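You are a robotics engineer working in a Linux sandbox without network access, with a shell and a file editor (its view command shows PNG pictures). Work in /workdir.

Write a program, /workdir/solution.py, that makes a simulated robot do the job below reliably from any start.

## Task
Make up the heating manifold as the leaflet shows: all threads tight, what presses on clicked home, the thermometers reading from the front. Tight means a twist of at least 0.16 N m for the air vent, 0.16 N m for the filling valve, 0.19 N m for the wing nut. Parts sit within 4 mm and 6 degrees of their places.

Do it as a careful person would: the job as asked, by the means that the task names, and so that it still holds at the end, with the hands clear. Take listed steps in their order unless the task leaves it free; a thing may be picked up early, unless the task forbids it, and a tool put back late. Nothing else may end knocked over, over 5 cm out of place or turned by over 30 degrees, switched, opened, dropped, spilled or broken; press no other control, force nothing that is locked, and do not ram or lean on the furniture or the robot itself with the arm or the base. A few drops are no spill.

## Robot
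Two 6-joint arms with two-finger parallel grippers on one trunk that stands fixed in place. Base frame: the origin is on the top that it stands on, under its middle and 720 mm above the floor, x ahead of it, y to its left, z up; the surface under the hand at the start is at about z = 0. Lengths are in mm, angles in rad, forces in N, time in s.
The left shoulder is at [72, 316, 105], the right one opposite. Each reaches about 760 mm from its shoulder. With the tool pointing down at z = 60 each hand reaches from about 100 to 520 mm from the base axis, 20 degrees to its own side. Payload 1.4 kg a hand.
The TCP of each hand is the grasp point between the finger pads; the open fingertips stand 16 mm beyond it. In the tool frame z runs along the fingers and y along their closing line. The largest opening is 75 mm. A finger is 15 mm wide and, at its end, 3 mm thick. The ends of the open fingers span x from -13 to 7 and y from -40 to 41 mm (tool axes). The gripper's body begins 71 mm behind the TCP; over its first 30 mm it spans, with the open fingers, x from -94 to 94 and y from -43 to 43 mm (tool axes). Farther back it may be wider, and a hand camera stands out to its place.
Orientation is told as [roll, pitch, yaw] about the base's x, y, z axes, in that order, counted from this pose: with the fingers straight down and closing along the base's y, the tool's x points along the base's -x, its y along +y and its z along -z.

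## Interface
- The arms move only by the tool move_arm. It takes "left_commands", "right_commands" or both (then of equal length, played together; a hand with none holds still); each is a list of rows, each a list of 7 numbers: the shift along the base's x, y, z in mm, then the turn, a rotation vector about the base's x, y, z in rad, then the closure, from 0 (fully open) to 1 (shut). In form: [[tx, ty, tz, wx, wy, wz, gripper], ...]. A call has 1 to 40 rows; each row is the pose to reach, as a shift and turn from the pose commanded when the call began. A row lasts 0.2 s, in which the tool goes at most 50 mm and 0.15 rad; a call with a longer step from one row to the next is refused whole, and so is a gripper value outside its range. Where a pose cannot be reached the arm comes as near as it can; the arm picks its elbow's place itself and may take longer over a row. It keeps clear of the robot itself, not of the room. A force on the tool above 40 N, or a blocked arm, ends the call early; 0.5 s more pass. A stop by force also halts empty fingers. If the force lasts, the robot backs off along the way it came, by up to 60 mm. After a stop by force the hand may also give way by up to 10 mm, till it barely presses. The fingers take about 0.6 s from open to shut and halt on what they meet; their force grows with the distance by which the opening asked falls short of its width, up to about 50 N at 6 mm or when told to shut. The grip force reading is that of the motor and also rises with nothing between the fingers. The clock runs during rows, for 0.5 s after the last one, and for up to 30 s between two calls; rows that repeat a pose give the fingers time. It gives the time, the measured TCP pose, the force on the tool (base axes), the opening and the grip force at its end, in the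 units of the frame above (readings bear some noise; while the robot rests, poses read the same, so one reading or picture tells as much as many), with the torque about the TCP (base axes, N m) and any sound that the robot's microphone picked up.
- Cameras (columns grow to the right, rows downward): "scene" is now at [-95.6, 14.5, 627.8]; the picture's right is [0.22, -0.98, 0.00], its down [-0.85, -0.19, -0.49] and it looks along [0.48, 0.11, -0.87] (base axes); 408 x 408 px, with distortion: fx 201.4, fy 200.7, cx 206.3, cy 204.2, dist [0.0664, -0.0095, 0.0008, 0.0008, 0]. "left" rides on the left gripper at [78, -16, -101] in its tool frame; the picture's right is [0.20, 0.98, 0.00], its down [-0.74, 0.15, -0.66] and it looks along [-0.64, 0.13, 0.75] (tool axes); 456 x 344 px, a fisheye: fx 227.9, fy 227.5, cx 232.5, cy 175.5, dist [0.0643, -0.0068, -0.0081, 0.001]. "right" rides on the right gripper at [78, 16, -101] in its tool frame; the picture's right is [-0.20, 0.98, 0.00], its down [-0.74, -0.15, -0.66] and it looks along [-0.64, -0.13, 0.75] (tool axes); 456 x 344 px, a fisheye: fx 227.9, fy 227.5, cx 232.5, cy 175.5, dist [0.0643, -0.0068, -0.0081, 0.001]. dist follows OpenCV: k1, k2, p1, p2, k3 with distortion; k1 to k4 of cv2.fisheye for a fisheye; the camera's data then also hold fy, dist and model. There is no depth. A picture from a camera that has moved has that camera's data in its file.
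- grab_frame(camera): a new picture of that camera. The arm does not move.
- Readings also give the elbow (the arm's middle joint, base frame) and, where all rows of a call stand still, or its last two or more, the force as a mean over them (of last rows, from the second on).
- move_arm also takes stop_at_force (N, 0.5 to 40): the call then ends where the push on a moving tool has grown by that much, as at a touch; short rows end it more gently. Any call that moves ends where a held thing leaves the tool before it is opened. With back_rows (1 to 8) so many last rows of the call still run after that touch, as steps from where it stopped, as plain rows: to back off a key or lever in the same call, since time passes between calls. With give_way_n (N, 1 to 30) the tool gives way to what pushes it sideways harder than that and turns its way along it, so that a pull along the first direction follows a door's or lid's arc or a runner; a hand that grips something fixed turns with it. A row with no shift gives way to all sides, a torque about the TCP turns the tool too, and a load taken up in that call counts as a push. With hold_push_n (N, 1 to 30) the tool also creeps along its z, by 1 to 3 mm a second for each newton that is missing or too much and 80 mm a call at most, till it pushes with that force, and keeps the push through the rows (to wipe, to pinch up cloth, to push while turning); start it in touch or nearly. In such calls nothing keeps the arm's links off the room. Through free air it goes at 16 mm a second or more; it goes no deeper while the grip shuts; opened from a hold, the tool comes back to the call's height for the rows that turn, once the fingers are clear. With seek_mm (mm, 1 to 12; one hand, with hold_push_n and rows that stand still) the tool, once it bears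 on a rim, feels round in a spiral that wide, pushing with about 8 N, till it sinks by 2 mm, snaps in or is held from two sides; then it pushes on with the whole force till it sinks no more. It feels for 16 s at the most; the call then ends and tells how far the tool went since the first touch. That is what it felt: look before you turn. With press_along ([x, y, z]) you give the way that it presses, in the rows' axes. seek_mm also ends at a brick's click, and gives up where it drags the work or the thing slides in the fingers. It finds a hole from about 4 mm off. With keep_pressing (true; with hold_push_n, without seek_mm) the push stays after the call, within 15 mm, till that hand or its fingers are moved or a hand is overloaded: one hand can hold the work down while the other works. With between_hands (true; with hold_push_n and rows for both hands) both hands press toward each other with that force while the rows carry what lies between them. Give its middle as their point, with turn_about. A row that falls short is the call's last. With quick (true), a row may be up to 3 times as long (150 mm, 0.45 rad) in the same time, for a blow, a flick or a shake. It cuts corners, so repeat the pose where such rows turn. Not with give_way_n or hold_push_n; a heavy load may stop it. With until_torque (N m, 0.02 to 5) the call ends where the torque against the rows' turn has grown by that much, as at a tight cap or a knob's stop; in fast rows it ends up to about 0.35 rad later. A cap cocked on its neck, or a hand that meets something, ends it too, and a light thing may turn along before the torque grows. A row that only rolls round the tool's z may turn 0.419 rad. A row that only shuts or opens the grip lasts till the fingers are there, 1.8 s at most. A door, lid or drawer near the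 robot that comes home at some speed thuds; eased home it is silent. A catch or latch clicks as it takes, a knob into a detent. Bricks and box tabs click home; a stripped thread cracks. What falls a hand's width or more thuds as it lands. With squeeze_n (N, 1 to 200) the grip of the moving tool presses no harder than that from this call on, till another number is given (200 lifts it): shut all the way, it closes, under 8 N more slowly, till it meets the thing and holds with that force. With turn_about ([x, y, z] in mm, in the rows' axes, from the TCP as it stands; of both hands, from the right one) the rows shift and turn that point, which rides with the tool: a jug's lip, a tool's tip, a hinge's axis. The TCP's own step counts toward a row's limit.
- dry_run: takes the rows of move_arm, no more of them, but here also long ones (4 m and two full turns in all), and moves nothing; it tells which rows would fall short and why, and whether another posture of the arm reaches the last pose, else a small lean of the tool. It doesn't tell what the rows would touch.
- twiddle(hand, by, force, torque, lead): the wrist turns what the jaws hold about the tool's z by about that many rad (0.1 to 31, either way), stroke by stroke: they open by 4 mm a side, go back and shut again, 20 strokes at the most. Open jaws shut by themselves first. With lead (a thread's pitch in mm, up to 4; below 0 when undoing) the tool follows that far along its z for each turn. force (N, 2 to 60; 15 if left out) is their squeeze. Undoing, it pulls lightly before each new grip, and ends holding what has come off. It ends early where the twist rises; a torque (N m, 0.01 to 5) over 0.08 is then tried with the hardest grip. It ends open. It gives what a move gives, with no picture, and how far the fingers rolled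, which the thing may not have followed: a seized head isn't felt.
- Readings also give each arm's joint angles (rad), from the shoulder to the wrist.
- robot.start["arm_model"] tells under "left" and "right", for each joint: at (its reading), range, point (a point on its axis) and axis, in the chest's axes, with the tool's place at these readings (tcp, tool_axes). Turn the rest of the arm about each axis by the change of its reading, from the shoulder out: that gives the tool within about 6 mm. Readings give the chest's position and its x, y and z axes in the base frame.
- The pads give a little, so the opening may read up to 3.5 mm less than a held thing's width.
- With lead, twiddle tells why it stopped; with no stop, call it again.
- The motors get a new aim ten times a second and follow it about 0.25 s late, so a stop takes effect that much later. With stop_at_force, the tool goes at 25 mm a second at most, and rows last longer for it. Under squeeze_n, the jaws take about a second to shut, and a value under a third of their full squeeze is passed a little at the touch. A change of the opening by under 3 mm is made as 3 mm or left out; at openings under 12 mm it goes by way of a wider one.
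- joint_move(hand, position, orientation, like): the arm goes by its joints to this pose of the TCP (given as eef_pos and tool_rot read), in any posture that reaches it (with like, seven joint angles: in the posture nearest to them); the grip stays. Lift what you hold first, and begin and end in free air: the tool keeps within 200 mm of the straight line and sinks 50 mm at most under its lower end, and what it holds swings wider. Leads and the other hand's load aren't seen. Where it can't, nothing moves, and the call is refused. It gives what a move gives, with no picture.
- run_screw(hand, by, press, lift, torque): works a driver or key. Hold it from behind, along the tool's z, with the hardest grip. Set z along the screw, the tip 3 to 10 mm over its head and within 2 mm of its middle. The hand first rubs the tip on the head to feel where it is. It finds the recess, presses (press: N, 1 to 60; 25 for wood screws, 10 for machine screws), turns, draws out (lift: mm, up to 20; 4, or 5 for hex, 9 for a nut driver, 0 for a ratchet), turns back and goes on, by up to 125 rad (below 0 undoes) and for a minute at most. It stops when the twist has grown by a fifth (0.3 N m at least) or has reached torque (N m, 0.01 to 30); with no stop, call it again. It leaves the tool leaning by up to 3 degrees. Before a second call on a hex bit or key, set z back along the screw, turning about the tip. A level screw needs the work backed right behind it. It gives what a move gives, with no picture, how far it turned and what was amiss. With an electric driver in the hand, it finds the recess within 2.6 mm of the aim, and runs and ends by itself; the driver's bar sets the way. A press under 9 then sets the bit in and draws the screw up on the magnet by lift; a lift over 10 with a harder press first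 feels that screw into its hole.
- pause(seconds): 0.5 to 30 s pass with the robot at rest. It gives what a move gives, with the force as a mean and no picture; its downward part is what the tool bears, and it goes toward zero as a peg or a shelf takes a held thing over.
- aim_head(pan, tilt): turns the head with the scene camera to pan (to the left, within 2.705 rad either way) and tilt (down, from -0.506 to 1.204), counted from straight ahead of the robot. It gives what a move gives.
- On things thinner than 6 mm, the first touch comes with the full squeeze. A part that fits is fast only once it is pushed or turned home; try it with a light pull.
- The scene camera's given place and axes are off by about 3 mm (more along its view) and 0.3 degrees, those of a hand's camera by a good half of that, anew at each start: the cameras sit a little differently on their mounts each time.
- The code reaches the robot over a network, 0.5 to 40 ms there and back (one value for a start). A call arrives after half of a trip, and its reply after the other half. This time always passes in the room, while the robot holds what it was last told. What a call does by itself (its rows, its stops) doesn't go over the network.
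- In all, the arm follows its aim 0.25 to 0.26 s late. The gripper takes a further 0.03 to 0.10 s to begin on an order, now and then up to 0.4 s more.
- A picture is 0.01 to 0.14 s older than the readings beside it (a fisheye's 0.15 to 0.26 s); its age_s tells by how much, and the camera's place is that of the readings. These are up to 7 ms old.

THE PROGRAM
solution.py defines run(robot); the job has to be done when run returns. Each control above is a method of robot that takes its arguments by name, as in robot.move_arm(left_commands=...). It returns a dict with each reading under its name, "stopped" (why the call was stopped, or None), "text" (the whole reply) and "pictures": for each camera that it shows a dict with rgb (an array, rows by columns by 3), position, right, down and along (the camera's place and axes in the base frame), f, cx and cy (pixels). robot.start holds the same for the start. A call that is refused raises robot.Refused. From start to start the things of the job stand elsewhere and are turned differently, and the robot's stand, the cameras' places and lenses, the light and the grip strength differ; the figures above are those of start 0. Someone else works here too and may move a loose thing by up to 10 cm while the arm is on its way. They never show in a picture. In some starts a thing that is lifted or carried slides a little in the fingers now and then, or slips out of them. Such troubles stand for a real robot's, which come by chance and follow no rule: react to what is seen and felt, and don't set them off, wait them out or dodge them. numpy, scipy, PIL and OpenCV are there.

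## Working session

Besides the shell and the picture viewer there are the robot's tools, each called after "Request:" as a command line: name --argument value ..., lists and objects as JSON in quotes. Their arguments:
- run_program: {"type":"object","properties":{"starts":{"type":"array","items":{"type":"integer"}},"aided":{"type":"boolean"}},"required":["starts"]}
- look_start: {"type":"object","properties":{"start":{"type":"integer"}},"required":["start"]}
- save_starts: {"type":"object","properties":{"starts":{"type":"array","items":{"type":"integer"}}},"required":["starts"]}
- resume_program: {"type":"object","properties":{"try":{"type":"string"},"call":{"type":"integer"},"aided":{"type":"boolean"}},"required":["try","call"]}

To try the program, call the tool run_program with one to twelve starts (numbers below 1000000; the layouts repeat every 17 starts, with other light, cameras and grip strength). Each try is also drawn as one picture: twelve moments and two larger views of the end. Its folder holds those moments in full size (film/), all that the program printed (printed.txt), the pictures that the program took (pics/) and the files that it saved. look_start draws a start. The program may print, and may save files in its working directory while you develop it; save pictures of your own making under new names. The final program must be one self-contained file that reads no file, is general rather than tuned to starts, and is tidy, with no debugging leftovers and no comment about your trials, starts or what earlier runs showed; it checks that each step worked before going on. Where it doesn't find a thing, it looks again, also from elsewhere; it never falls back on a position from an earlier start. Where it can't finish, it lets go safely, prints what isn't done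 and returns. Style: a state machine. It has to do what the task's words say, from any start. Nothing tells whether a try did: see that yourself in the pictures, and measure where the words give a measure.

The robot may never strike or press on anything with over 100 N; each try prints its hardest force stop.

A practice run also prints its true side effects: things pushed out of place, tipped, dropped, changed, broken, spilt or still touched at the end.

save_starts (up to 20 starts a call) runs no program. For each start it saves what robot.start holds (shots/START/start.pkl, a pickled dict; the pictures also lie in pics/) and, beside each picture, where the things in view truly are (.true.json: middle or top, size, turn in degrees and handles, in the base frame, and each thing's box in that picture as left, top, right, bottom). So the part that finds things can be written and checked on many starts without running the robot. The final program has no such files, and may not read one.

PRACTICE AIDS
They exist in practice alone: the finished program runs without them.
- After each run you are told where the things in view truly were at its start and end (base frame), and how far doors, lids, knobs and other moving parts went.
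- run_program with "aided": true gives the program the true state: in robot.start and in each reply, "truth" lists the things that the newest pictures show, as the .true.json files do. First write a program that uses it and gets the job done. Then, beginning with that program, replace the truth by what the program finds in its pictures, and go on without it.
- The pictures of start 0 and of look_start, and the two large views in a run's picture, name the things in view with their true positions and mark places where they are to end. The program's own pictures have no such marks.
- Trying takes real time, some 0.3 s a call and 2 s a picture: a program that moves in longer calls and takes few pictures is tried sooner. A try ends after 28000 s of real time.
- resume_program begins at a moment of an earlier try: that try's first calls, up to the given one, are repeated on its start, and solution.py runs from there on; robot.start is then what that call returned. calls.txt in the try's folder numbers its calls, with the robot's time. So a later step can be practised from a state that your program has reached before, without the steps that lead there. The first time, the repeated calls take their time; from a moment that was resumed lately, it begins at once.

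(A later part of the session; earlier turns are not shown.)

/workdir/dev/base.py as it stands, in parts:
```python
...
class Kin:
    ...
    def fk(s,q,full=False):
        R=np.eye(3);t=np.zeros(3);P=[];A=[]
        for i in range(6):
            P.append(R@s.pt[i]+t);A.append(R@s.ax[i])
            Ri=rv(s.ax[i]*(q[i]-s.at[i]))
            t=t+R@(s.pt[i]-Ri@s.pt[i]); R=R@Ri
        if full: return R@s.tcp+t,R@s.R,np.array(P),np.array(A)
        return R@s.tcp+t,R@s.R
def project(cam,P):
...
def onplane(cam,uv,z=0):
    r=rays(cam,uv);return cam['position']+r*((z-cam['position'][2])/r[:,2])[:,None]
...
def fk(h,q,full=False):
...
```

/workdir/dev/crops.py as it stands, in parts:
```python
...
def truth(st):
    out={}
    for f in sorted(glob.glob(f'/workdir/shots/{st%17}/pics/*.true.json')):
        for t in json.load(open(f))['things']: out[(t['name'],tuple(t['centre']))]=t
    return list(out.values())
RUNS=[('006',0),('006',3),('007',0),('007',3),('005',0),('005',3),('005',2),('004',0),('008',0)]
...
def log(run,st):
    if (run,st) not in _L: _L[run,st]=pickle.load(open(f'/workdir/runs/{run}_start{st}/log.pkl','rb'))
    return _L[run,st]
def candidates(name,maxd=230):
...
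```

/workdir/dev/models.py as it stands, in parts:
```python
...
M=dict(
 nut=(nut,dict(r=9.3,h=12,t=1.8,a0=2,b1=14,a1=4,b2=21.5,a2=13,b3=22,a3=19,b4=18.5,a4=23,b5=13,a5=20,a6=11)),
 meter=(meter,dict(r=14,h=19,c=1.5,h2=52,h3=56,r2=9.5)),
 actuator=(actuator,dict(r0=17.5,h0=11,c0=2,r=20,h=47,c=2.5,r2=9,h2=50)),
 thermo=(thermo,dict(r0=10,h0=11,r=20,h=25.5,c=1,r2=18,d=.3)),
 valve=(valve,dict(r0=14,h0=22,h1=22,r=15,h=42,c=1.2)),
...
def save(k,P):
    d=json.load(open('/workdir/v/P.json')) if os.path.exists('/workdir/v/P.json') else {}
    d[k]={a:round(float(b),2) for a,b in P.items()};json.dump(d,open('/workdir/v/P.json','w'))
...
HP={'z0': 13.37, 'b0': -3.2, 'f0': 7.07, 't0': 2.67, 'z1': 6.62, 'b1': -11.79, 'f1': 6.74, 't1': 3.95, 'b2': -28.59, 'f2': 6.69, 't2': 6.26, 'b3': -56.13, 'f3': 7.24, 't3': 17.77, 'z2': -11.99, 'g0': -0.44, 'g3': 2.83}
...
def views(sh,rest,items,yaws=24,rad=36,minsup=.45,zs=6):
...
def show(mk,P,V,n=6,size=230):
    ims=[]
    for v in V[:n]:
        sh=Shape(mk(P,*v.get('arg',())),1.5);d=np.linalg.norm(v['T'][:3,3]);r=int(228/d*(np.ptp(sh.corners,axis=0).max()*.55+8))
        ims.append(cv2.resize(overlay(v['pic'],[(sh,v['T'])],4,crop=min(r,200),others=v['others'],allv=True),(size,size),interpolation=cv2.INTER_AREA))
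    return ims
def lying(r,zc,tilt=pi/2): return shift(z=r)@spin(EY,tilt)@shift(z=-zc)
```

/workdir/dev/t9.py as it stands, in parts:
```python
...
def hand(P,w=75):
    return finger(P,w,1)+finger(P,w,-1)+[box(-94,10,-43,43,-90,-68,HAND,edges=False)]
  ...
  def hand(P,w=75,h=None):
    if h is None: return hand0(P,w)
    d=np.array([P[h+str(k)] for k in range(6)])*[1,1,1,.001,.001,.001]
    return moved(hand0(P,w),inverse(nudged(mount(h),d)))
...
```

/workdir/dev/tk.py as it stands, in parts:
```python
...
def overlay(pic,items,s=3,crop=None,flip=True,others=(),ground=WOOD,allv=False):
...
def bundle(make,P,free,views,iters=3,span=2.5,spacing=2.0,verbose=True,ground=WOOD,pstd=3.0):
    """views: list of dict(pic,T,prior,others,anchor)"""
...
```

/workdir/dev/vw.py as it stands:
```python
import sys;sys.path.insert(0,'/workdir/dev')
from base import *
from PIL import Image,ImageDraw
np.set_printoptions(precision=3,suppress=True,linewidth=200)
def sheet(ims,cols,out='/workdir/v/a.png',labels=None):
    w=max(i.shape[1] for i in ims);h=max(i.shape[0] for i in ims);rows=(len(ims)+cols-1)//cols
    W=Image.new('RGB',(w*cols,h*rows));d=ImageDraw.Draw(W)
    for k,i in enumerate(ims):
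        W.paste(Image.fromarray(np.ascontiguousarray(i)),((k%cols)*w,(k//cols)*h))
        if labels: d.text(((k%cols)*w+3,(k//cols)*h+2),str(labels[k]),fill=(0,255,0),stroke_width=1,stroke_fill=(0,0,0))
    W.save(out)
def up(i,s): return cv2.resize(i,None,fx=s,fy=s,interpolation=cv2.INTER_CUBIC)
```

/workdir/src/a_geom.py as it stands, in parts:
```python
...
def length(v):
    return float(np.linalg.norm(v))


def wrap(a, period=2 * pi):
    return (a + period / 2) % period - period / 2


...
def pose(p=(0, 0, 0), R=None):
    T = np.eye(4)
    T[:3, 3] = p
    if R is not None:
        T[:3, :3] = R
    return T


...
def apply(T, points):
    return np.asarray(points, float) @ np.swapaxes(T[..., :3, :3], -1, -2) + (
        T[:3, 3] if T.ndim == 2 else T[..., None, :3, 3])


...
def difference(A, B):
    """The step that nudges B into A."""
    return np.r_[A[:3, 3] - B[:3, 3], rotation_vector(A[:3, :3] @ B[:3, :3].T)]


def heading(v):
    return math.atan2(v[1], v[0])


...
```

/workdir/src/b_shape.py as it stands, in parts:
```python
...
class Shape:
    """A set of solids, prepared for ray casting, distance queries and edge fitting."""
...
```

View /workdir/v/a.png

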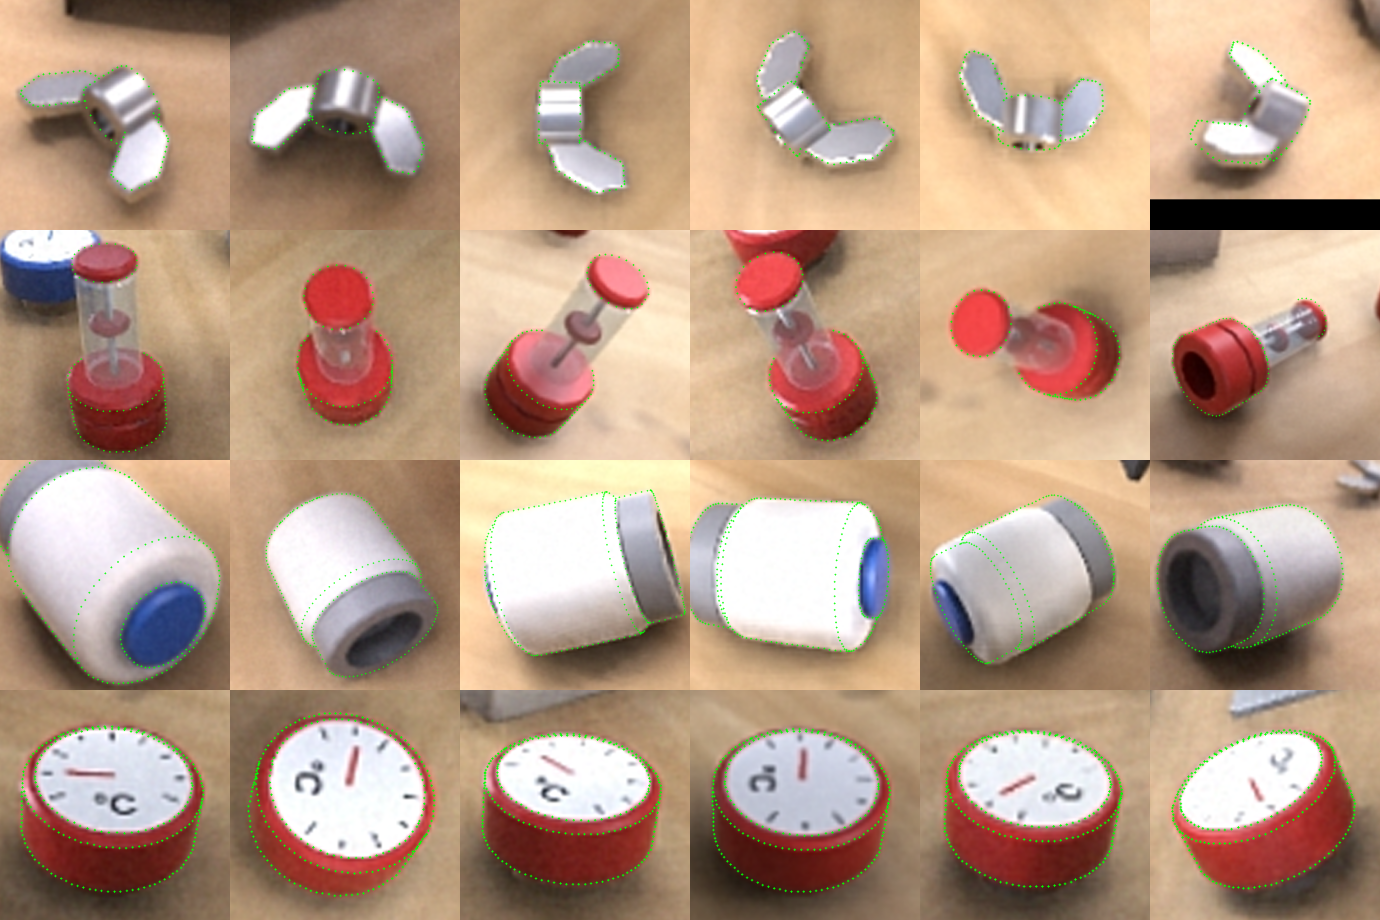

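```bash
cd /workdir/dev; cat > t12.py <<'E'
from models import *
def it(name,n,f=lambda t:True,d=230): return [(r,s,i,t['centre'][:2]+[t['yaw']+90]) for _,r,s,i,t,uv in candidates(name,d) if f(t)][:n]
def look(run,st,idx):
    out=[]
    for i in idx:
        p=base.onplane(log(run,st)[i][2],[[232,75]],15)[0];out.append((run,st,i,p))
    return out
jobs=dict(valve=[(lying(14,21),look('007',0,range(24,30))+look('006',3,range(32,36)))],vent=[(lying(16.5,28),look('007',0,range(30,36)))],
 clamp=[(np.eye(4),it('clamp',16,d=260))],cunit=[(np.eye(4),it('control',12,d=260))])
ims=[]
for k,J in jobs.items():
    mk,P=M[k];V=[];print('==',k)
    for rest,items in J: V+=views(Shape(mk(P)),rest,items,rad=60 if k[0]=='v' else 36,yaws=36)
    fr=list(P)
    P=bundle(mk,P,fr,V,iters=5,span=4,spacing=1.5,pstd=1.5,verbose=False);P=bundle(mk,P,fr,V,iters=3,span=2,spacing=1.5,pstd=1.5);save(k,P)
    ims+=(show(mk,P,V[::max(1,len(V)//6)])+[np.zeros((9,9,3),np.uint8)]*6)[:6]
sheet(ims,6)
mk,P=M['bar'];V=[]
for nm,col in(('red-ended',RED),('blue-ended',BLUE)):
    items=[]
    for run,st in RUNS:
        t=[t for t in truth(st) if nm in t['name']][0]
        for i,(cam,tag,d,r) in enumerate(log(run,st)):
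            if cam=='scene':continue
            a=np.radians(t['yaw']);pts=np.array(t['centre'])+np.outer(np.linspace(-180,180,9),[np.cos(a),np.sin(a),0]);uv=base.project(d,pts);ds=np.linalg.norm(pts-d['position'],axis=1)
            ok=(uv[:,0]>10)&(uv[:,0]<446)&(uv[:,1]>10)&(uv[:,1]<200)&(ds<330)
            if ok.sum()>=5: items.append((run,st,i,t['centre'][:2]+[t['yaw']+90]))
    W=views(Shape(mk(P,col),3),np.eye(4),items[:24],yaws=[-.1,-.05,0,.05,.1],rad=32,minsup=.25)
    for v in W: v['arg']=(col,)
    V+=W
for sp in(6,4,2): P=bundle(mk,P,list(P),V,iters=3,span=sp,spacing=2,pstd=2,verbose=sp==2)
save('bar',P);print([round(v['fit'].support,2) for v in V]);pickle.dump([(v['id'],v['T'],v['arg']) for v in V],open('/workdir/v/barT.pkl','wb'))
V.sort(key=lambda v:-v['fit'].count)
sheet([overlay(v['pic'],[(Shape(mk(P,*v['arg']),1.5),v['T'])],3,crop=(0,0,456,200),others=v['others'],allv=True) for v in V[:2]],1,out='/workdir/v/b.png')
E
time python t12.py
```

```text
== valve
10 of 10 [0.87, 0.77, 0.95, 0.8, 0.95, 0.8, 0.79, 0.79, 0.83, 0.89]
r0=13.72(0.17), h0=21.44(0.29), h1=23.75(0.30), r=14.87(0.17), h=42.69(0.47), c=0.15(0.14)
  2/0 n=966 med -0.01 mad 0.24;  2/3 n=103 med 0.04 mad 0.36;  3/0 n=421 med 0.01 mad 0.52;  3/2 n=97 med 0.08 mad 0.68;
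== vent
6 of 6 [0.78, 0.86, 0.94, 0.85, 0.8, 0.82]
r0=13.54(0.22), h0=12.90(0.88), c0=3.31(0.88), r=17.18(0.21), h=50.90(0.63), c=1.80(0.23), r2=4.92(0.11), h2=59.63(0.73)
  3/0 n=895 med -0.04 mad 0.43;  5/0 n=90 med -0.02 mad 0.37;  5/3 n=46 med -0.26 mad 0.43;
== clamp
4 of 16 [0.92, 0.46, 0.57, 0.82]
l=77.38(1.20), w=10.42(0.34), h0=4.29(1.10), h=17.54(1.08), f=75.66(1.21)
  5/0 n=443 med 0.01 mad 0.10;
== cunit
12 of 12 [0.9, 0.94, 0.98, 0.96, 0.92, 0.68, 0.97, 0.99, 0.64, 0.95, 0.95, 0.93]
a=22.75(0.19), b=57.66(0.48), c=2.06(0.15), h=33.72(0.30), e=1.15(0.10), x0=-8.41(0.10), x1=8.20(0.09), y0=-42.16(0.37), y1=41.71(0.38)
  4/0 n=3877 med -0.00 mad 0.14;  5/4 n=1124 med 0.01 mad 0.11;
24 of 24 [0.79, 0.77, 0.83, 0.33, 0.57, 0.62, 0.59, 0.77, 0.77, 0.7, 0.65, 0.8, 0.8, 0.79, 0.82, 0.79, 0.77, 0.81, 0.79, 0.64, 0.64, 0.48, 0.56, 0.56]
19 of 19 [0.51, 0.48, 0.52, 0.63, 0.53, 0.61, 0.5, 0.62, 0.57, 0.54, 0.59, 0.52, 0.39, 0.64, 0.67, 0.62, 0.64, 0.63, 0.66]
a=20.70(0.08), c=4.77(0.10), s=17.81(0.06), sc=4.98(0.07), y0=131.69(0.43), y1=179.86(0.59), er=4.87(0.08), eh=50.97(0.19), ey=158.98(0.53), fr=5.20(0.06), fh=51.55(0.18), fy=158.42(0.52), p=49.52(0.16), rr=7.43(0.04), rh=47.15(0.11), br=11.59(0.04), bh=46.94(0.10), or=12.20(0.05), oh=25.83(0.13), or2=10.13(0.04), oh2=36.95(0.13), ir=13.00(2.00), ih=198.55(0.69)
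  1/0 n=1758 med 0.02 mad 0.19;  1/3 n=60 med 0.31 mad 0.38;  1/6 n=51 med -0.37 mad 0.31;  2/0 n=961 med -0.03 mad 0.19;  2/6 n=114 med -0.02 mad 0.32;  3/0 n=3772 med -0.01 mad 0.49;  3/1 n=604 med 0.05 mad 0.58;  3/2 n=382 med 0.01 mad 0.58;  3/6 n=5381 med -0.00 mad 0.55;  6/0 n=2957 med 0.03 mad 0.23;  6/1 n=725 med -0.04 mad 0.23;  6/2 n=459 med -0.07 mad 0.23;  6/3 n=476 med -0.04 mad 0.35;
[0.89, 0.9, 0.87, 0.31, 0.61, 0.7, 0.73, 0.83, 0.83, 0.77, 0.83, 0.89, 0.88, 0.87, 0.89, 0.88, 0.88, 0.86, 0.85, 0.74, 0.67, 0.51, 0.74, 0.66, 0.71, 0.73, 0.65, 0.78, 0.78, 0.76, 0.7, 0.86, 0.83, 0.63, 0.74, 0.66, 0.39, 0.75, 0.73, 0.72, 0.75, 0.76, 0.72]
real	0m43.815s
user	0m50.330s
sys	0m1.192s
```

View /workdir/v/a.png

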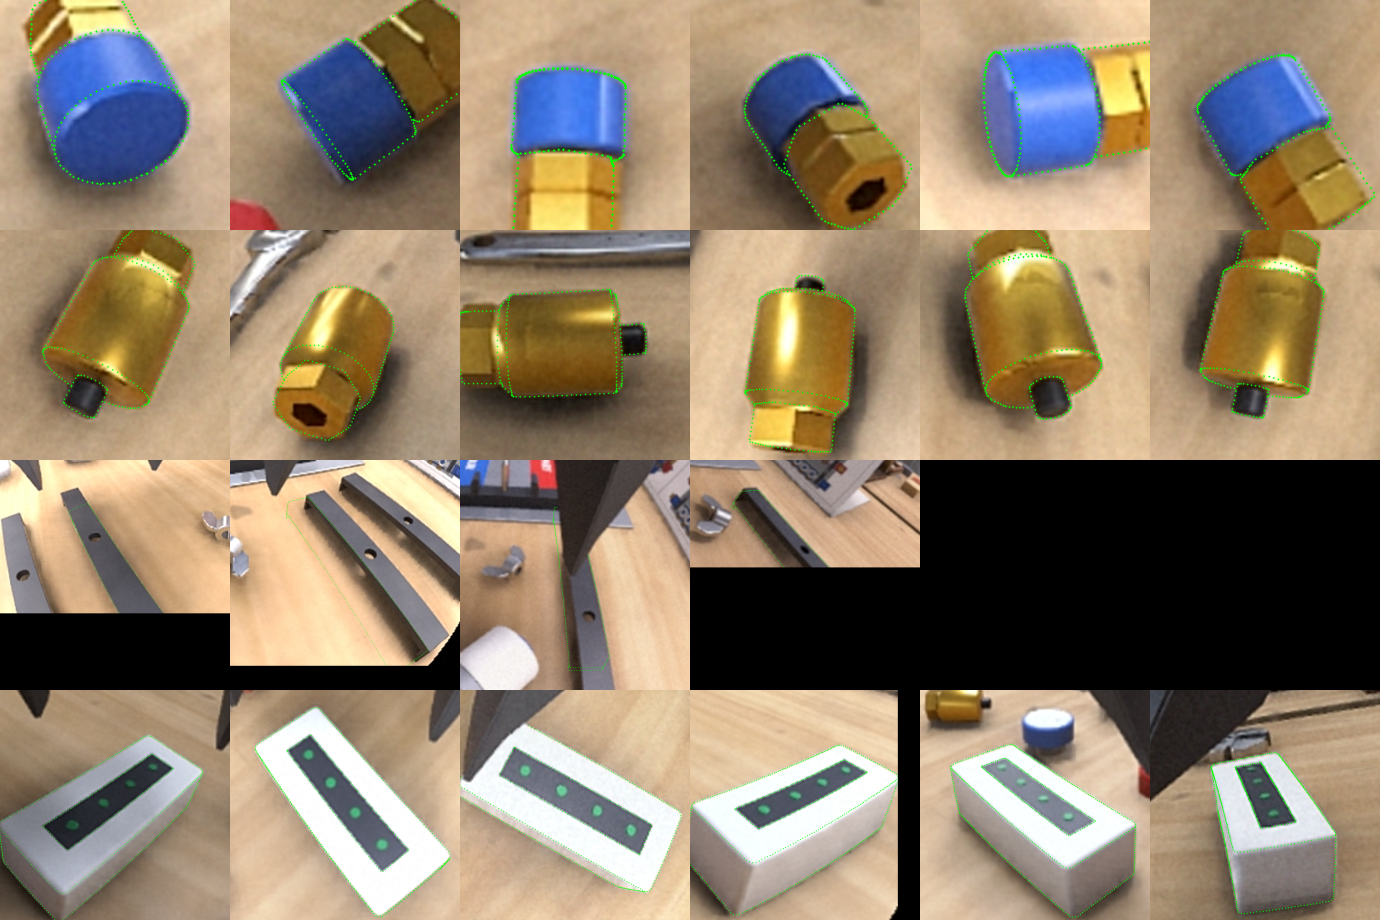

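View /workdir/v/b.png

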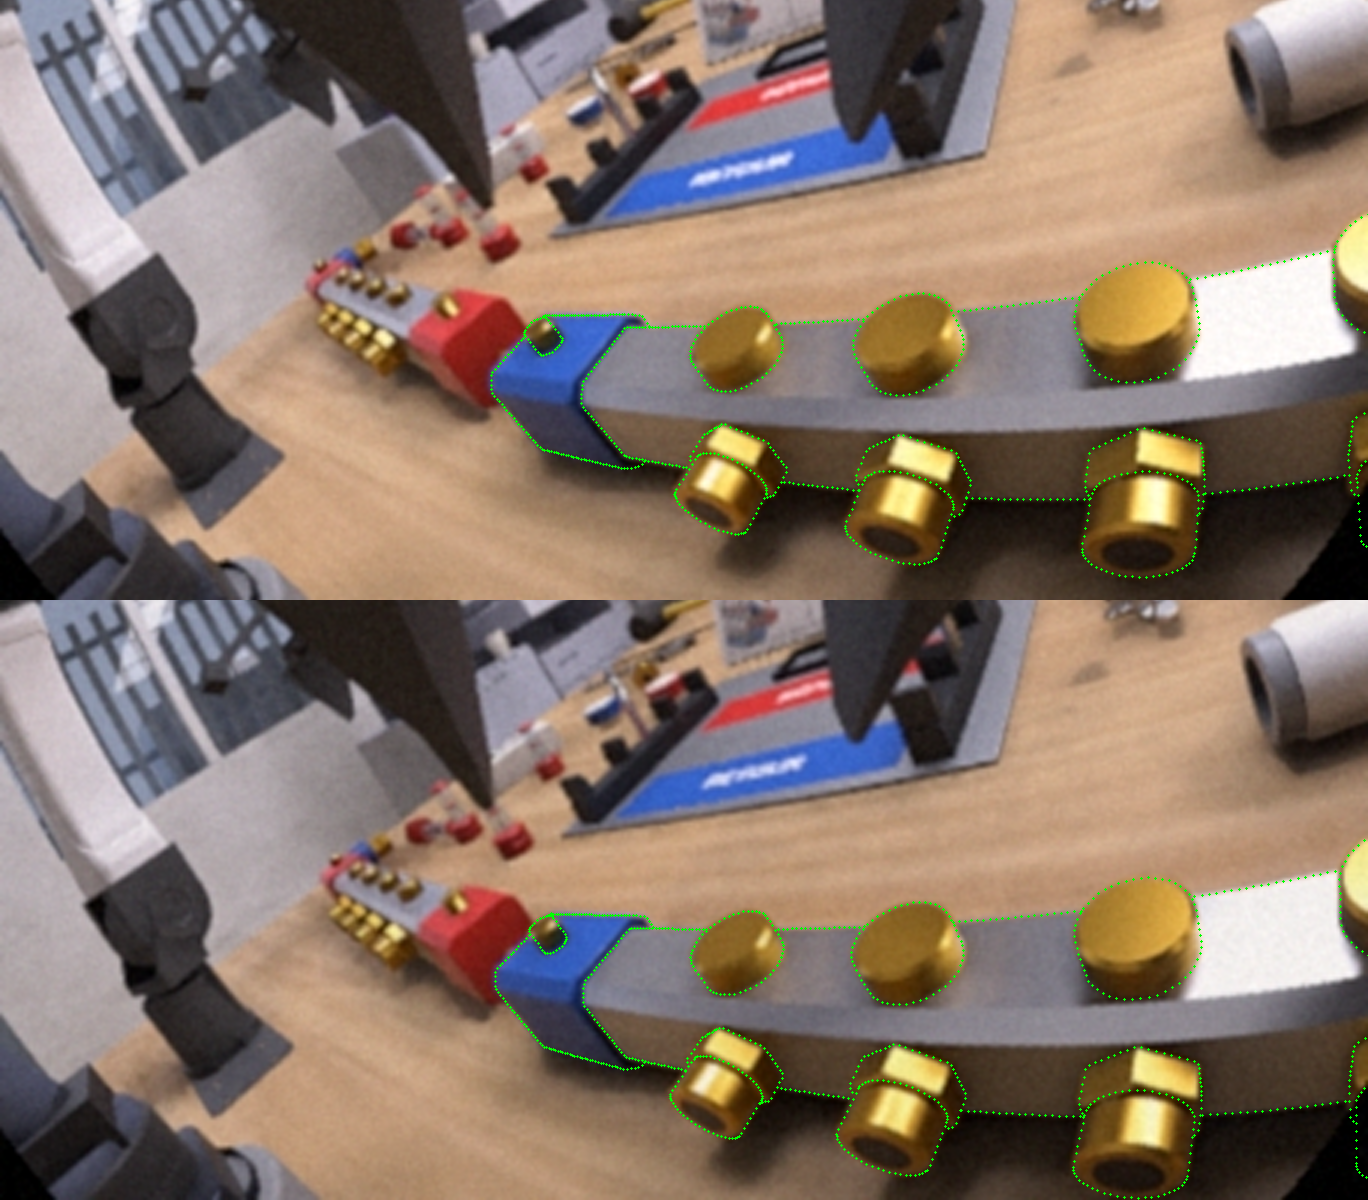

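```bash
cd /workdir/dev; cat > t13.py <<'E'
from models import *
def it(name,n,f=lambda t:True,d=230): return [(r,s,i,t['centre'][:2]+[t['yaw']+90]) for _,r,s,i,t,uv in candidates(name,d) if f(t)][:n]
mk=clamp;P=dict(l=78,w=10,h0=12,h=17,f=75)
V=views(Shape(mk(P)),np.eye(4),it('clamp',30,d=300),yaws=[-.1,-.05,0,.05,.1],rad=24,minsup=.6)
fr=list(P)
P=bundle(mk,P,fr,V,iters=5,span=4,spacing=1.5,pstd=1.5,verbose=False);P=bundle(mk,P,fr,V,iters=3,span=2,spacing=1.5,pstd=1.5);save('clamp',P)
V.sort(key=lambda v:-v['fit'].count)
sheet(show(mk,P,V,6,450),3)
E
time python t13.py
```

```text
8 of 27 [1.0, 0.99, 0.66, 0.75, 0.84, 0.78, 0.79, 0.8]
l=76.41(1.06), w=9.98(0.28), h0=12.68(0.99), h=15.96(0.94), f=74.55(1.21)
  5/0 n=1354 med 0.01 mad 0.13;
real	0m4.176s
user	0m4.148s
sys	0m0.243s
```

View /workdir/v/a.png

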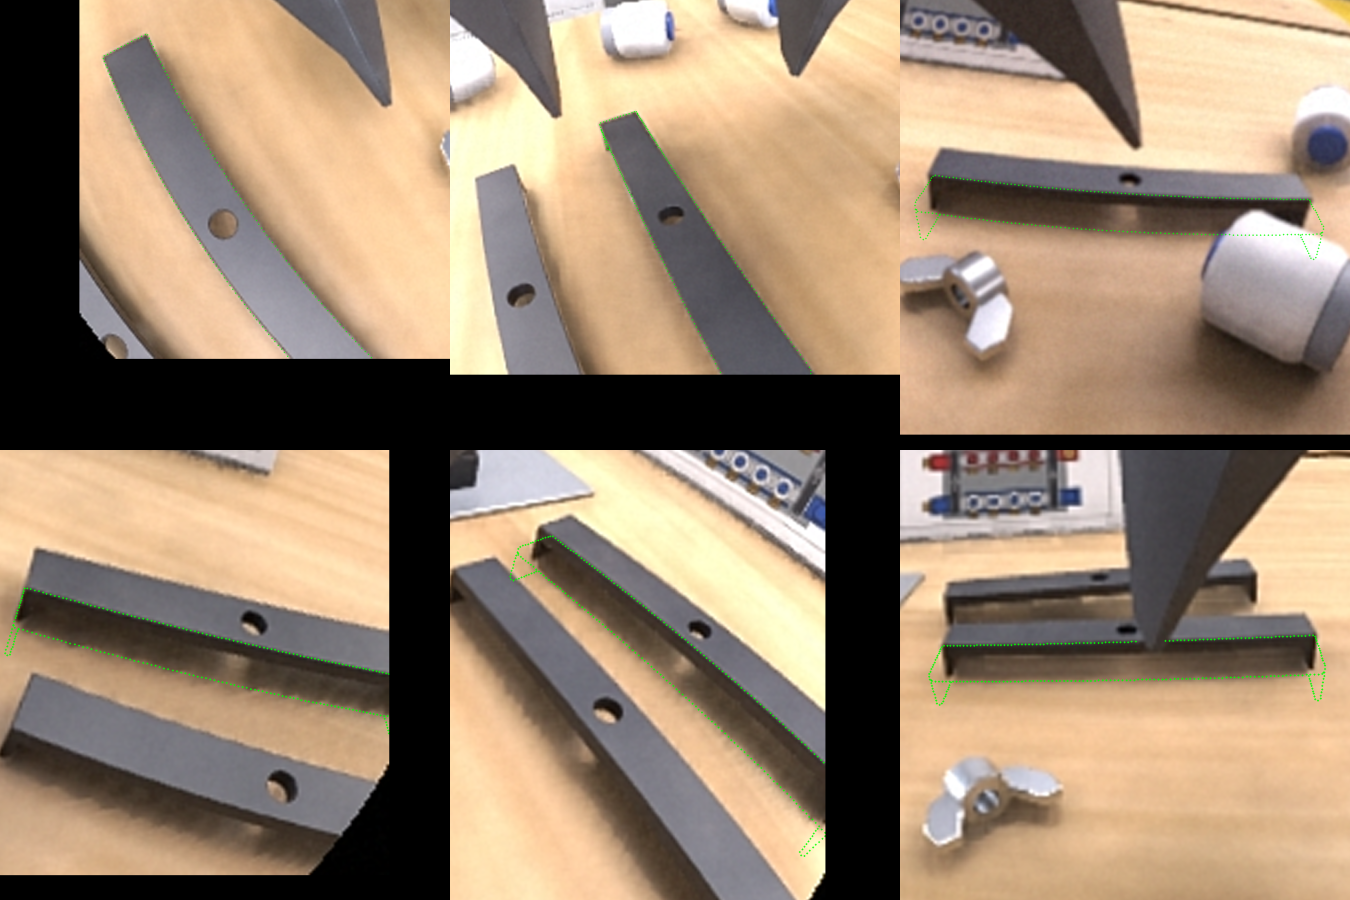

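```bash
cd /workdir/dev
cat > t14.py <<'E'
from crops import *
import collections
D=collections.defaultdict(list)
for st in range(17):
    for t in truth(st):
        x,y,z=t['centre'];side=1 if any(k in t['name'] for k in('red-ended','control','flow','thermo','vent','valve')) else -1
        d=np.array([x-60,y-300*side]);D[t['name']].append((round(length(d)),st,round(x),round(y),round(np.degrees(wrap(np.radians(t['yaw'])-heading(d)))),t['tilt']))
for k,v in D.items():
    v.sort();print(k,len(v),'min',v[:2],'median',v[len(v)//2][0],'max',v[-5:])
for st in range(17): print(st,[(t['name'][:3],[round(c) for c in t['centre'][:2]],round(t['yaw'])) for t in truth(st) if 'bar' in t['name'] or 'plate' in t['name']],end=';')
E
python t14.py
```

```text
red-ended bar 17 min [(156, 8, 216, 302, -96, 0), (159, 3, 204, 232, -75, 0)] median 194 max [(255, 14, 238, 118, -40, 0), (263, 15, 224, 94, -47, 0), (271, 4, 239, 96, 134, 0), (295, 11, 213, 48, 141, 0), (316, 12, 141, -5, 171, 0)]
blue-ended bar 17 min [(107, 1, 167, -303, -88, 0), (122, 9, 181, -315, -77, 0)] median 185 max [(198, 12, 253, -345, -78, 0), (223, 4, 199, -474, -119, 0), (255, 8, 234, -114, -138, 0), (305, 5, 179, -19, -146, 0), (317, 0, 109, 13, -174, 0)]
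clamp 34 min [(136, 10, 168, -383, 53, 0), (264, 9, 299, -412, -144, 0)] median 446 max [(557, 5, 610, -212, 164, 0), (558, 8, 613, -378, 51, 0), (564, 3, 588, -498, 108, 0), (612, 14, 670, -344, 169, 0), (625, 12, 663, -463, -178, 0)]
control unit 17 min [(151, 13, 154, 182, 113, 0), (362, 10, 421, 275, -80, 0)] median 481 max [(523, 11, 568, 175, -66, 0), (536, 16, 595, 261, -47, 0), (542, 4, 595, 213, -98, 0), (552, 15, 589, 144, 179, 0), (558, 5, 596, 456, 88, 0)]
wing nut 31 min [(224, 0, 279, -251, 41, 90), (244, 5, 299, -249, -120, 90)] median 404 max [(566, 6, 602, -463, -43, 90), (594, 4, 586, -575, -96, 90), (622, 13, 672, -411, -39, 90), (659, 10, 662, -567, -153, 90), (675, 11, 696, -526, 157, 90)]
flow meter 68 min [(222, 5, 279, 335, -102, 0), (239, 7, 298, 281, -66, 0)] median 315 max [(396, 0, 455, 278, -83, 0), (400, 8, 406, 500, 97, 98), (404, 13, 463, 278, -114, 0), (413, 11, 409, 79, -69, 0), (415, 5, 401, 536, 106, 98)]
actuator 65 min [(103, 4, 159, -272, 30, 91), (109, 11, 134, -220, 90, 91)] median 359 max [(544, 2, 561, -513, -168, 91), (567, 16, 626, -340, 103, 91), (602, 12, 583, -599, -107, 91), (610, 14, 595, -593, 11, 91), (661, 11, 708, -431, 73, 91)]
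red thermometer 17 min [(372, 8, 430, 258, -85, 0), (373, 1, 412, 178, -56, 0)] median 407 max [(471, 7, 519, 195, -58, 0), (474, 15, 467, 58, -36, 0), (479, 3, 529, 201, -113, 0), (482, 10, 494, 90, -97, 0), (508, 11, 509, 63, -71, 0)]
blue thermometer 4 min [(354, 9, 400, 203, -73, 0), (365, 15, 405, 180, -51, 0)] median 380 max [(354, 9, 400, 203, -73, 0), (365, 15, 405, 180, -51, 0), (380, 16, 440, 296, -67, 0), (405, 4, 434, 145, -75, 0)]
air vent 1 min [(502, 15, 562, 283, 159, 91)] median 502 max [(502, 15, 562, 283, 159, 91)]
filling valve 1 min [(422, 15, 474, 216, 28, 90)] median 422 max [(422, 15, 474, 216, 28, 90)]
0 [('red', [202, 432], -78), ('blu', [109, 13], -93)];1 [('red', [199, 191], -84), ('blu', [167, -303], -90)];2 [('red', [213, 182], -90), ('blu', [178, -228], 90)];3 [('red', [204, 232], -100), ('blu', [156, -184], -91)];4 [('red', [239, 96], 85), ('blu', [199, -474], -170)];5 [('red', [196, 439], 92), ('blu', [179, -19], -79)];6 [('red', [223, 170], 82), ('blu', [213, -277], -101)];7 [('red', [199, 193], 85), ('blu', [237, -244], -86)];8 [('red', [216, 302], -95), ('blu', [234, -114], -91)];9 [('red', [185, 139], 100), ('blu', [181, -315], -84)];10 [('red', [212, 207], 107), ('blu', [246, -366], -90)];11 [('red', [213, 48], 82), ('blu', [248, -354], -89)];12 [('red', [141, -5], 96), ('blu', [253, -345], -91)];13 [('red', [256, 167], -90), ('blu', [244, -285], -90)];14 [('red', [238, 118], -86), ('blu', [190, -383], 93)];15 [('red', [224, 94], -98), ('blu', [210, -344], -92)];16 [('red', [194, 185], -97), ('blu', [215, -220], -84)];
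```

```bash
cd /workdir; cat > src/e_kin.py <<'E'


# ----------------------------------------------------------------------------------------- kinematics

SIDE = {'right': 1, 'left': -1}
JOINTS = [0, 1, 3, 4, 5, 6]
LOWEST = np.array([-2.583, -1.535, 0.30, -1.535, 0.035, -2.059])
HIGHEST = np.array([3.019, 2.059, 3.054, 1.535, 3.106, 2.059])
UPPER_ARM, FOREARM, CRANK = 264.0, math.hypot(245, 60), math.atan2(60, 245)
WRIST, TOOL, TOOL_OFFSET = 74.0, 166.2, 44.0
TOOL_DOWN = np.diag([-1.0, 1.0, -1.0])


def arm_base(hand):
    return np.array([60.0, -300.0 * SIDE[hand], 105.1])


def forward(hand, q, links=False):
    """Tool poses for joint angles (..., 6); with links, also shoulder, elbow and the two wrist centres."""
    side, q = SIDE[hand], np.moveaxis(np.asarray(q, float), -1, 0)[..., None]
    radial = np.cos(q[0]) * EX + np.sin(side * q[0]) * EY
    across = np.cos(q[0]) * EY - np.sin(side * q[0]) * EX

    def leaning(angle):
        return np.sin(angle) * radial + np.cos(angle) * EZ

    pitch, swing, roll = q[1] + q[2] + q[3], side * (pi / 2 - q[4]), side * q[5]
    shoulder = arm_base(hand) + 20 * radial
    elbow = shoulder + UPPER_ARM * leaning(q[1])
    knuckle = elbow + FOREARM * leaning(q[1] + q[2] - CRANK)
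    wrist = knuckle + WRIST * leaning(pitch)
    z, x = np.cos(swing) * leaning(pitch) + np.sin(swing) * across, leaning(pitch + pi / 2)
    x = np.cos(roll) * x + np.sin(roll) * np.cross(z, x)
    T = np.zeros(z.shape[:-1] + (4, 4))
    T[..., :3, :] = np.stack([x, np.cross(z, x), z, wrist + TOOL * z + TOOL_OFFSET * x], -1)
    T[..., 3, 3] = 1
    return (T, np.stack([shoulder, elbow, knuckle, wrist], -2)) if links else T


def backward(hand, T):
    """Joint angles for tool poses (..., 4, 4); a pose out of reach gives an elbow angle beyond its range."""
    side, x, z = SIDE[hand], T[..., :3, 0], T[..., :3, 2]
    w = T[..., :3, 3] - TOOL * z - TOOL_OFFSET * x - arm_base(hand)
    turn = np.arctan2(w[..., 1], w[..., 0])
    c, s = np.cos(turn), np.sin(turn)
    swing = np.arcsin(np.clip(c * z[..., 1] - s * z[..., 0], -1, 1))
    pitch = np.arctan2(c * z[..., 0] + s * z[..., 1], z[..., 2]) % (2 * pi)
    u, v = np.hypot(w[..., 0], w[..., 1]) - 20 - WRIST * np.sin(pitch), w[..., 2] - WRIST * np.cos(pitch)
    bend = np.arccos(np.clip((u * u + v * v - UPPER_ARM ** 2 - FOREARM ** 2) / (2 * UPPER_ARM * FOREARM), -1, 1))
    lift = np.arctan2(u, v) - np.arctan2(FOREARM * np.sin(bend), UPPER_ARM + FOREARM * np.cos(bend))
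    x0 = np.stack([np.cos(pitch) * c, np.cos(pitch) * s, -np.sin(pitch)], -1)
    roll = np.arctan2((x * np.cross(z, x0)).sum(-1), (x * x0).sum(-1))
    return np.stack([side * turn, lift, bend + CRANK, pitch - lift - bend - CRANK, pi / 2 - side * swing, side * roll], -1)


def leeway(q):
    """How far the nearest joint is from the end of its range."""
    return np.minimum(q - LOWEST, HIGHEST - q).min(-1)


def jacobian(hand, q):
    """Shift of the TCP and turn of the tool for a unit step of each joint."""
    T = forward(hand, q + np.vstack([np.zeros(6), np.eye(6) * 1e-5]))
    return np.array([difference(step, T[0]) for step in T[1:]]).T / 1e-5
E
cd dev; cat t7.py; grep -n "dry" expl*.py | cut -c1-220; python - <<'E'
from tk import *
import base
q=np.random.uniform(LOWEST,HIGHEST,(5,6))*[.3,.5,.7,1,1,1]+[0,.3,.3,0,0,0]
for h in SIDE:
    T=forward(h,q);print(np.abs(T[0]-pose(*base.fk(h,q[0]))).max(),np.abs(backward(h,T)-q).max(1))
d=pickle.load(open('/workdir/v/self.pkl','rb'));print(type(d),len(d),d[0] if isinstance(d,list) else [np.shape(x) for x in d])
E
```

```text
from t3 import *
OK,BAD=pickle.load(open('/workdir/v/self.pkl','rb'))
def seg(p,a,b):
    t=np.clip((p-a)@(b-a)/((b-a)@(b-a)),0,1);return length(p-a-t*(b-a))
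def feat(h,q):
    p,R,(S,E,K,W)=base.fk(h,q,True);sg=1 if h=='right' else -1
    B0=np.array([60,-300*sg,0]);B1=np.array([60,-300*sg,105])
    pts=[p+R@v for v in [[78,16*sg,-101],[0,40,10],[0,-40,10],[-44,70,-70],[-44,-70,-70],[-44,0,-120],[-90,0,-80]]]
    d=[[min(seg(x,S,E),seg(x,B0,B1)),seg(x,np.zeros(3),np.array([0,0,700]))] for x in pts]
    d=np.array(d);return [d[0,0],d[1:3,0].min(),d[3:5,0].min(),d[5,0],d[6,0],d[:,1].min(),q[2],q[1]]
A=np.array([feat(h,q) for h,q in OK]);B=np.array([feat(h,q) for h,q,_ in BAD])
print('ok min',A.min(0));rem=np.ones(len(B),bool)
for j,th in [(0,95),(0,100),(0,105),(0,110),(0,120),(1,70),(2,70),(2,85),(5,70)]:
    print(j,th,(B[:,j]<th).mean().round(2),(A[:,j]<th).mean().round(3))
print(np.histogram(B[:,0],np.arange(40,200,10)))
print(B[B[:,0]>100].round(1)[:45])
0.0 [0. 0. 0. 0. 0.]
0.0 [0. 0. 0. 0. 0.]Traceback (most recent call last):
    result = a.shape
             ^^^^^^^
AttributeError: 'list' object has no attribute 'shape'

During handling of the above exception, another exception occurred:

Traceback (most recent call last):
  File "<stdin>", line 6, in <module>
ValueError: setting an array element with a sequence. The requested array has an inhomogeneous shape after 2 dimensions. The detected shape was (6832, 2) + inhomogeneous part.
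```

```bash
cd /workdir/dev; cat > t15.py <<'E'
from tk import *
from scipy.optimize import minimize
OK,BAD=pickle.load(open('/workdir/v/self.pkl','rb'))
print(len(OK),len(BAD),BAD[0]);import collections;print(collections.Counter(str(b[2])[:80] for b in BAD).most_common(4))
def seg(p,a,b):
    d=b-a;t=np.clip(((p-a)*d).sum(-1)/(d*d).sum(-1),0,1);return np.linalg.norm(p-a-t[...,None]*d,axis=-1)
names=['cam','stalk','tips','fbase','body','motor','wrist']
def feats(items):
    out=[]
    for h in SIDE:
        q=np.array([i[1] for i in items if i[0]==h]).reshape(-1,6);s=SIDE[h]
        if not len(q): continue
        T,Lk=forward(h,q,True);B=arm_base(h)
        G=[[(84,17*s,-108)],[(40,10*s,-115)],[(0,39,10),(0,-39,10)],[(x,y,-68) for x in(0,-80) for y in(-52,52)],[(x,y,-80) for x in(0,-84) for y in(-33,33)],[(-44,0,-120)],[(-44,0,-166)]]
        F=[]
        for g in G:
            p=apply(T,np.array(g,float))
            F.append([seg(p,B*[1,1,0],B*[1,1,.5]).min(1),seg(p,B,Lk[:,None,0]).min(1),seg(p,Lk[:,None,0],Lk[:,None,1]).min(1),seg(p,0*B,EZ*700).min(1),seg(p,Lk[:,None,1],Lk[:,None,2]).min(1)])
        out.append(np.c_[np.array(F).reshape(-1,len(q)).T,q])
    return np.vstack(out)
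A,B=feats(OK),feats(BAD);n=35
print('min of OK (base, shoulder, upper, post, fore)');print(np.sort(A[:,:n],0)[2].reshape(-1,5).round())
lo=np.sort(A[:,:n],0)[2];rem=np.ones(len(B),bool)
for it in range(10):
    best=None
    for j in range(n):
        for th in np.arange(20,150,4):
            g=(B[rem,j]<th).sum()-1.0*(A[:,j]<th).sum()
            if best is None or g>best[0]: best=g,j,th
    g,j,th=best;print(names[j//5],j%5,th,'bad',(B[rem,j]<th).sum(),'ok',(A[:,j]<th).sum());rem&=B[:,j]>=th;A=A[A[:,j]>=th]
print(rem.sum());print(B[rem][:12,n:])
E
python t15.py
```

```text
6832 324 ('right', array([ 1.428,  0.128,  2.341,  1.132,  2.111, -0.038]), "right hand would fall short: row 31, 32, 33, 34, 35, 36 (row 31: the arm would meet the robot's body; short by 6.0 mm and 0.017 rad; no clear posture reaches the last pose from here; it does with the tool turned by [-0.279, 0.175, -0.401] rad about the base axes)")
[("left hand would fall short: row 36 (row 36: the arm would meet the robot's body;", 27), ('left hand would fall short: row 6, 7, 8, 9, 10, 11, 12, 13, 14, 15, 16, 17, 18, ', 27), ('right hand would fall short: row 6, 7, 8, 9, 10, 11, 12, 13, 14, 15, 16, 17, 18,', 21), ("right hand would fall short: row 36 (row 36: the arm would meet the robot's body", 19)]
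min of OK (base, shoulder, upper, post, fore)
[[103.  62.  50.  11. 105.]
 [119.  73.  70.  23. 103.]
 [ 66.  60.  60.  13. 227.]
 [ 79.  58.  58.   6. 147.]
 [100.  67.  67.  10. 136.]
 [143. 106. 106.  39. 110.]
 [142.  93.  93.  35.  73.]]
wrist 3 56 bad 72 ok 18
fbase 2 64 bad 73 ok 22
cam 2 52 bad 31 ok 11
cam 1 64 bad 22 ok 6
tips 1 60 bad 7 ok 2
stalk 3 20 bad 1 ok 0
cam 0 20 bad 0 ok 0
cam 0 20 bad 0 ok 0
cam 0 20 bad 0 ok 0
cam 0 20 bad 0 ok 0
118
[[ 1.428  0.128  2.341  1.132  2.111 -0.038]
 [ 1.449  0.134  1.527  1.194  1.371  1.164]
 [-1.014 -0.102  2.282  1.33   1.8    1.137]
 [ 0.811 -0.312  2.606  1.098  1.962 -1.355]
 [ 1.976  0.095  1.456  1.122  1.391 -0.029]
 [ 1.448  0.224  1.913  1.329  1.979  1.901]
 [ 1.036  0.05   2.233  1.276  1.243 -0.976]
 [ 1.308  0.04   2.297  1.226  1.267 -1.35 ]
 [ 2.037  0.095  1.456  1.122  1.391 -0.588]
 [-1.143  0.267  2.257  1.233  1.852 -0.218]
 [ 0.027 -0.381  2.512  1.218  1.709  1.634]
 [ 0.324 -0.422  2.343  1.181  2.055  0.299]]
```

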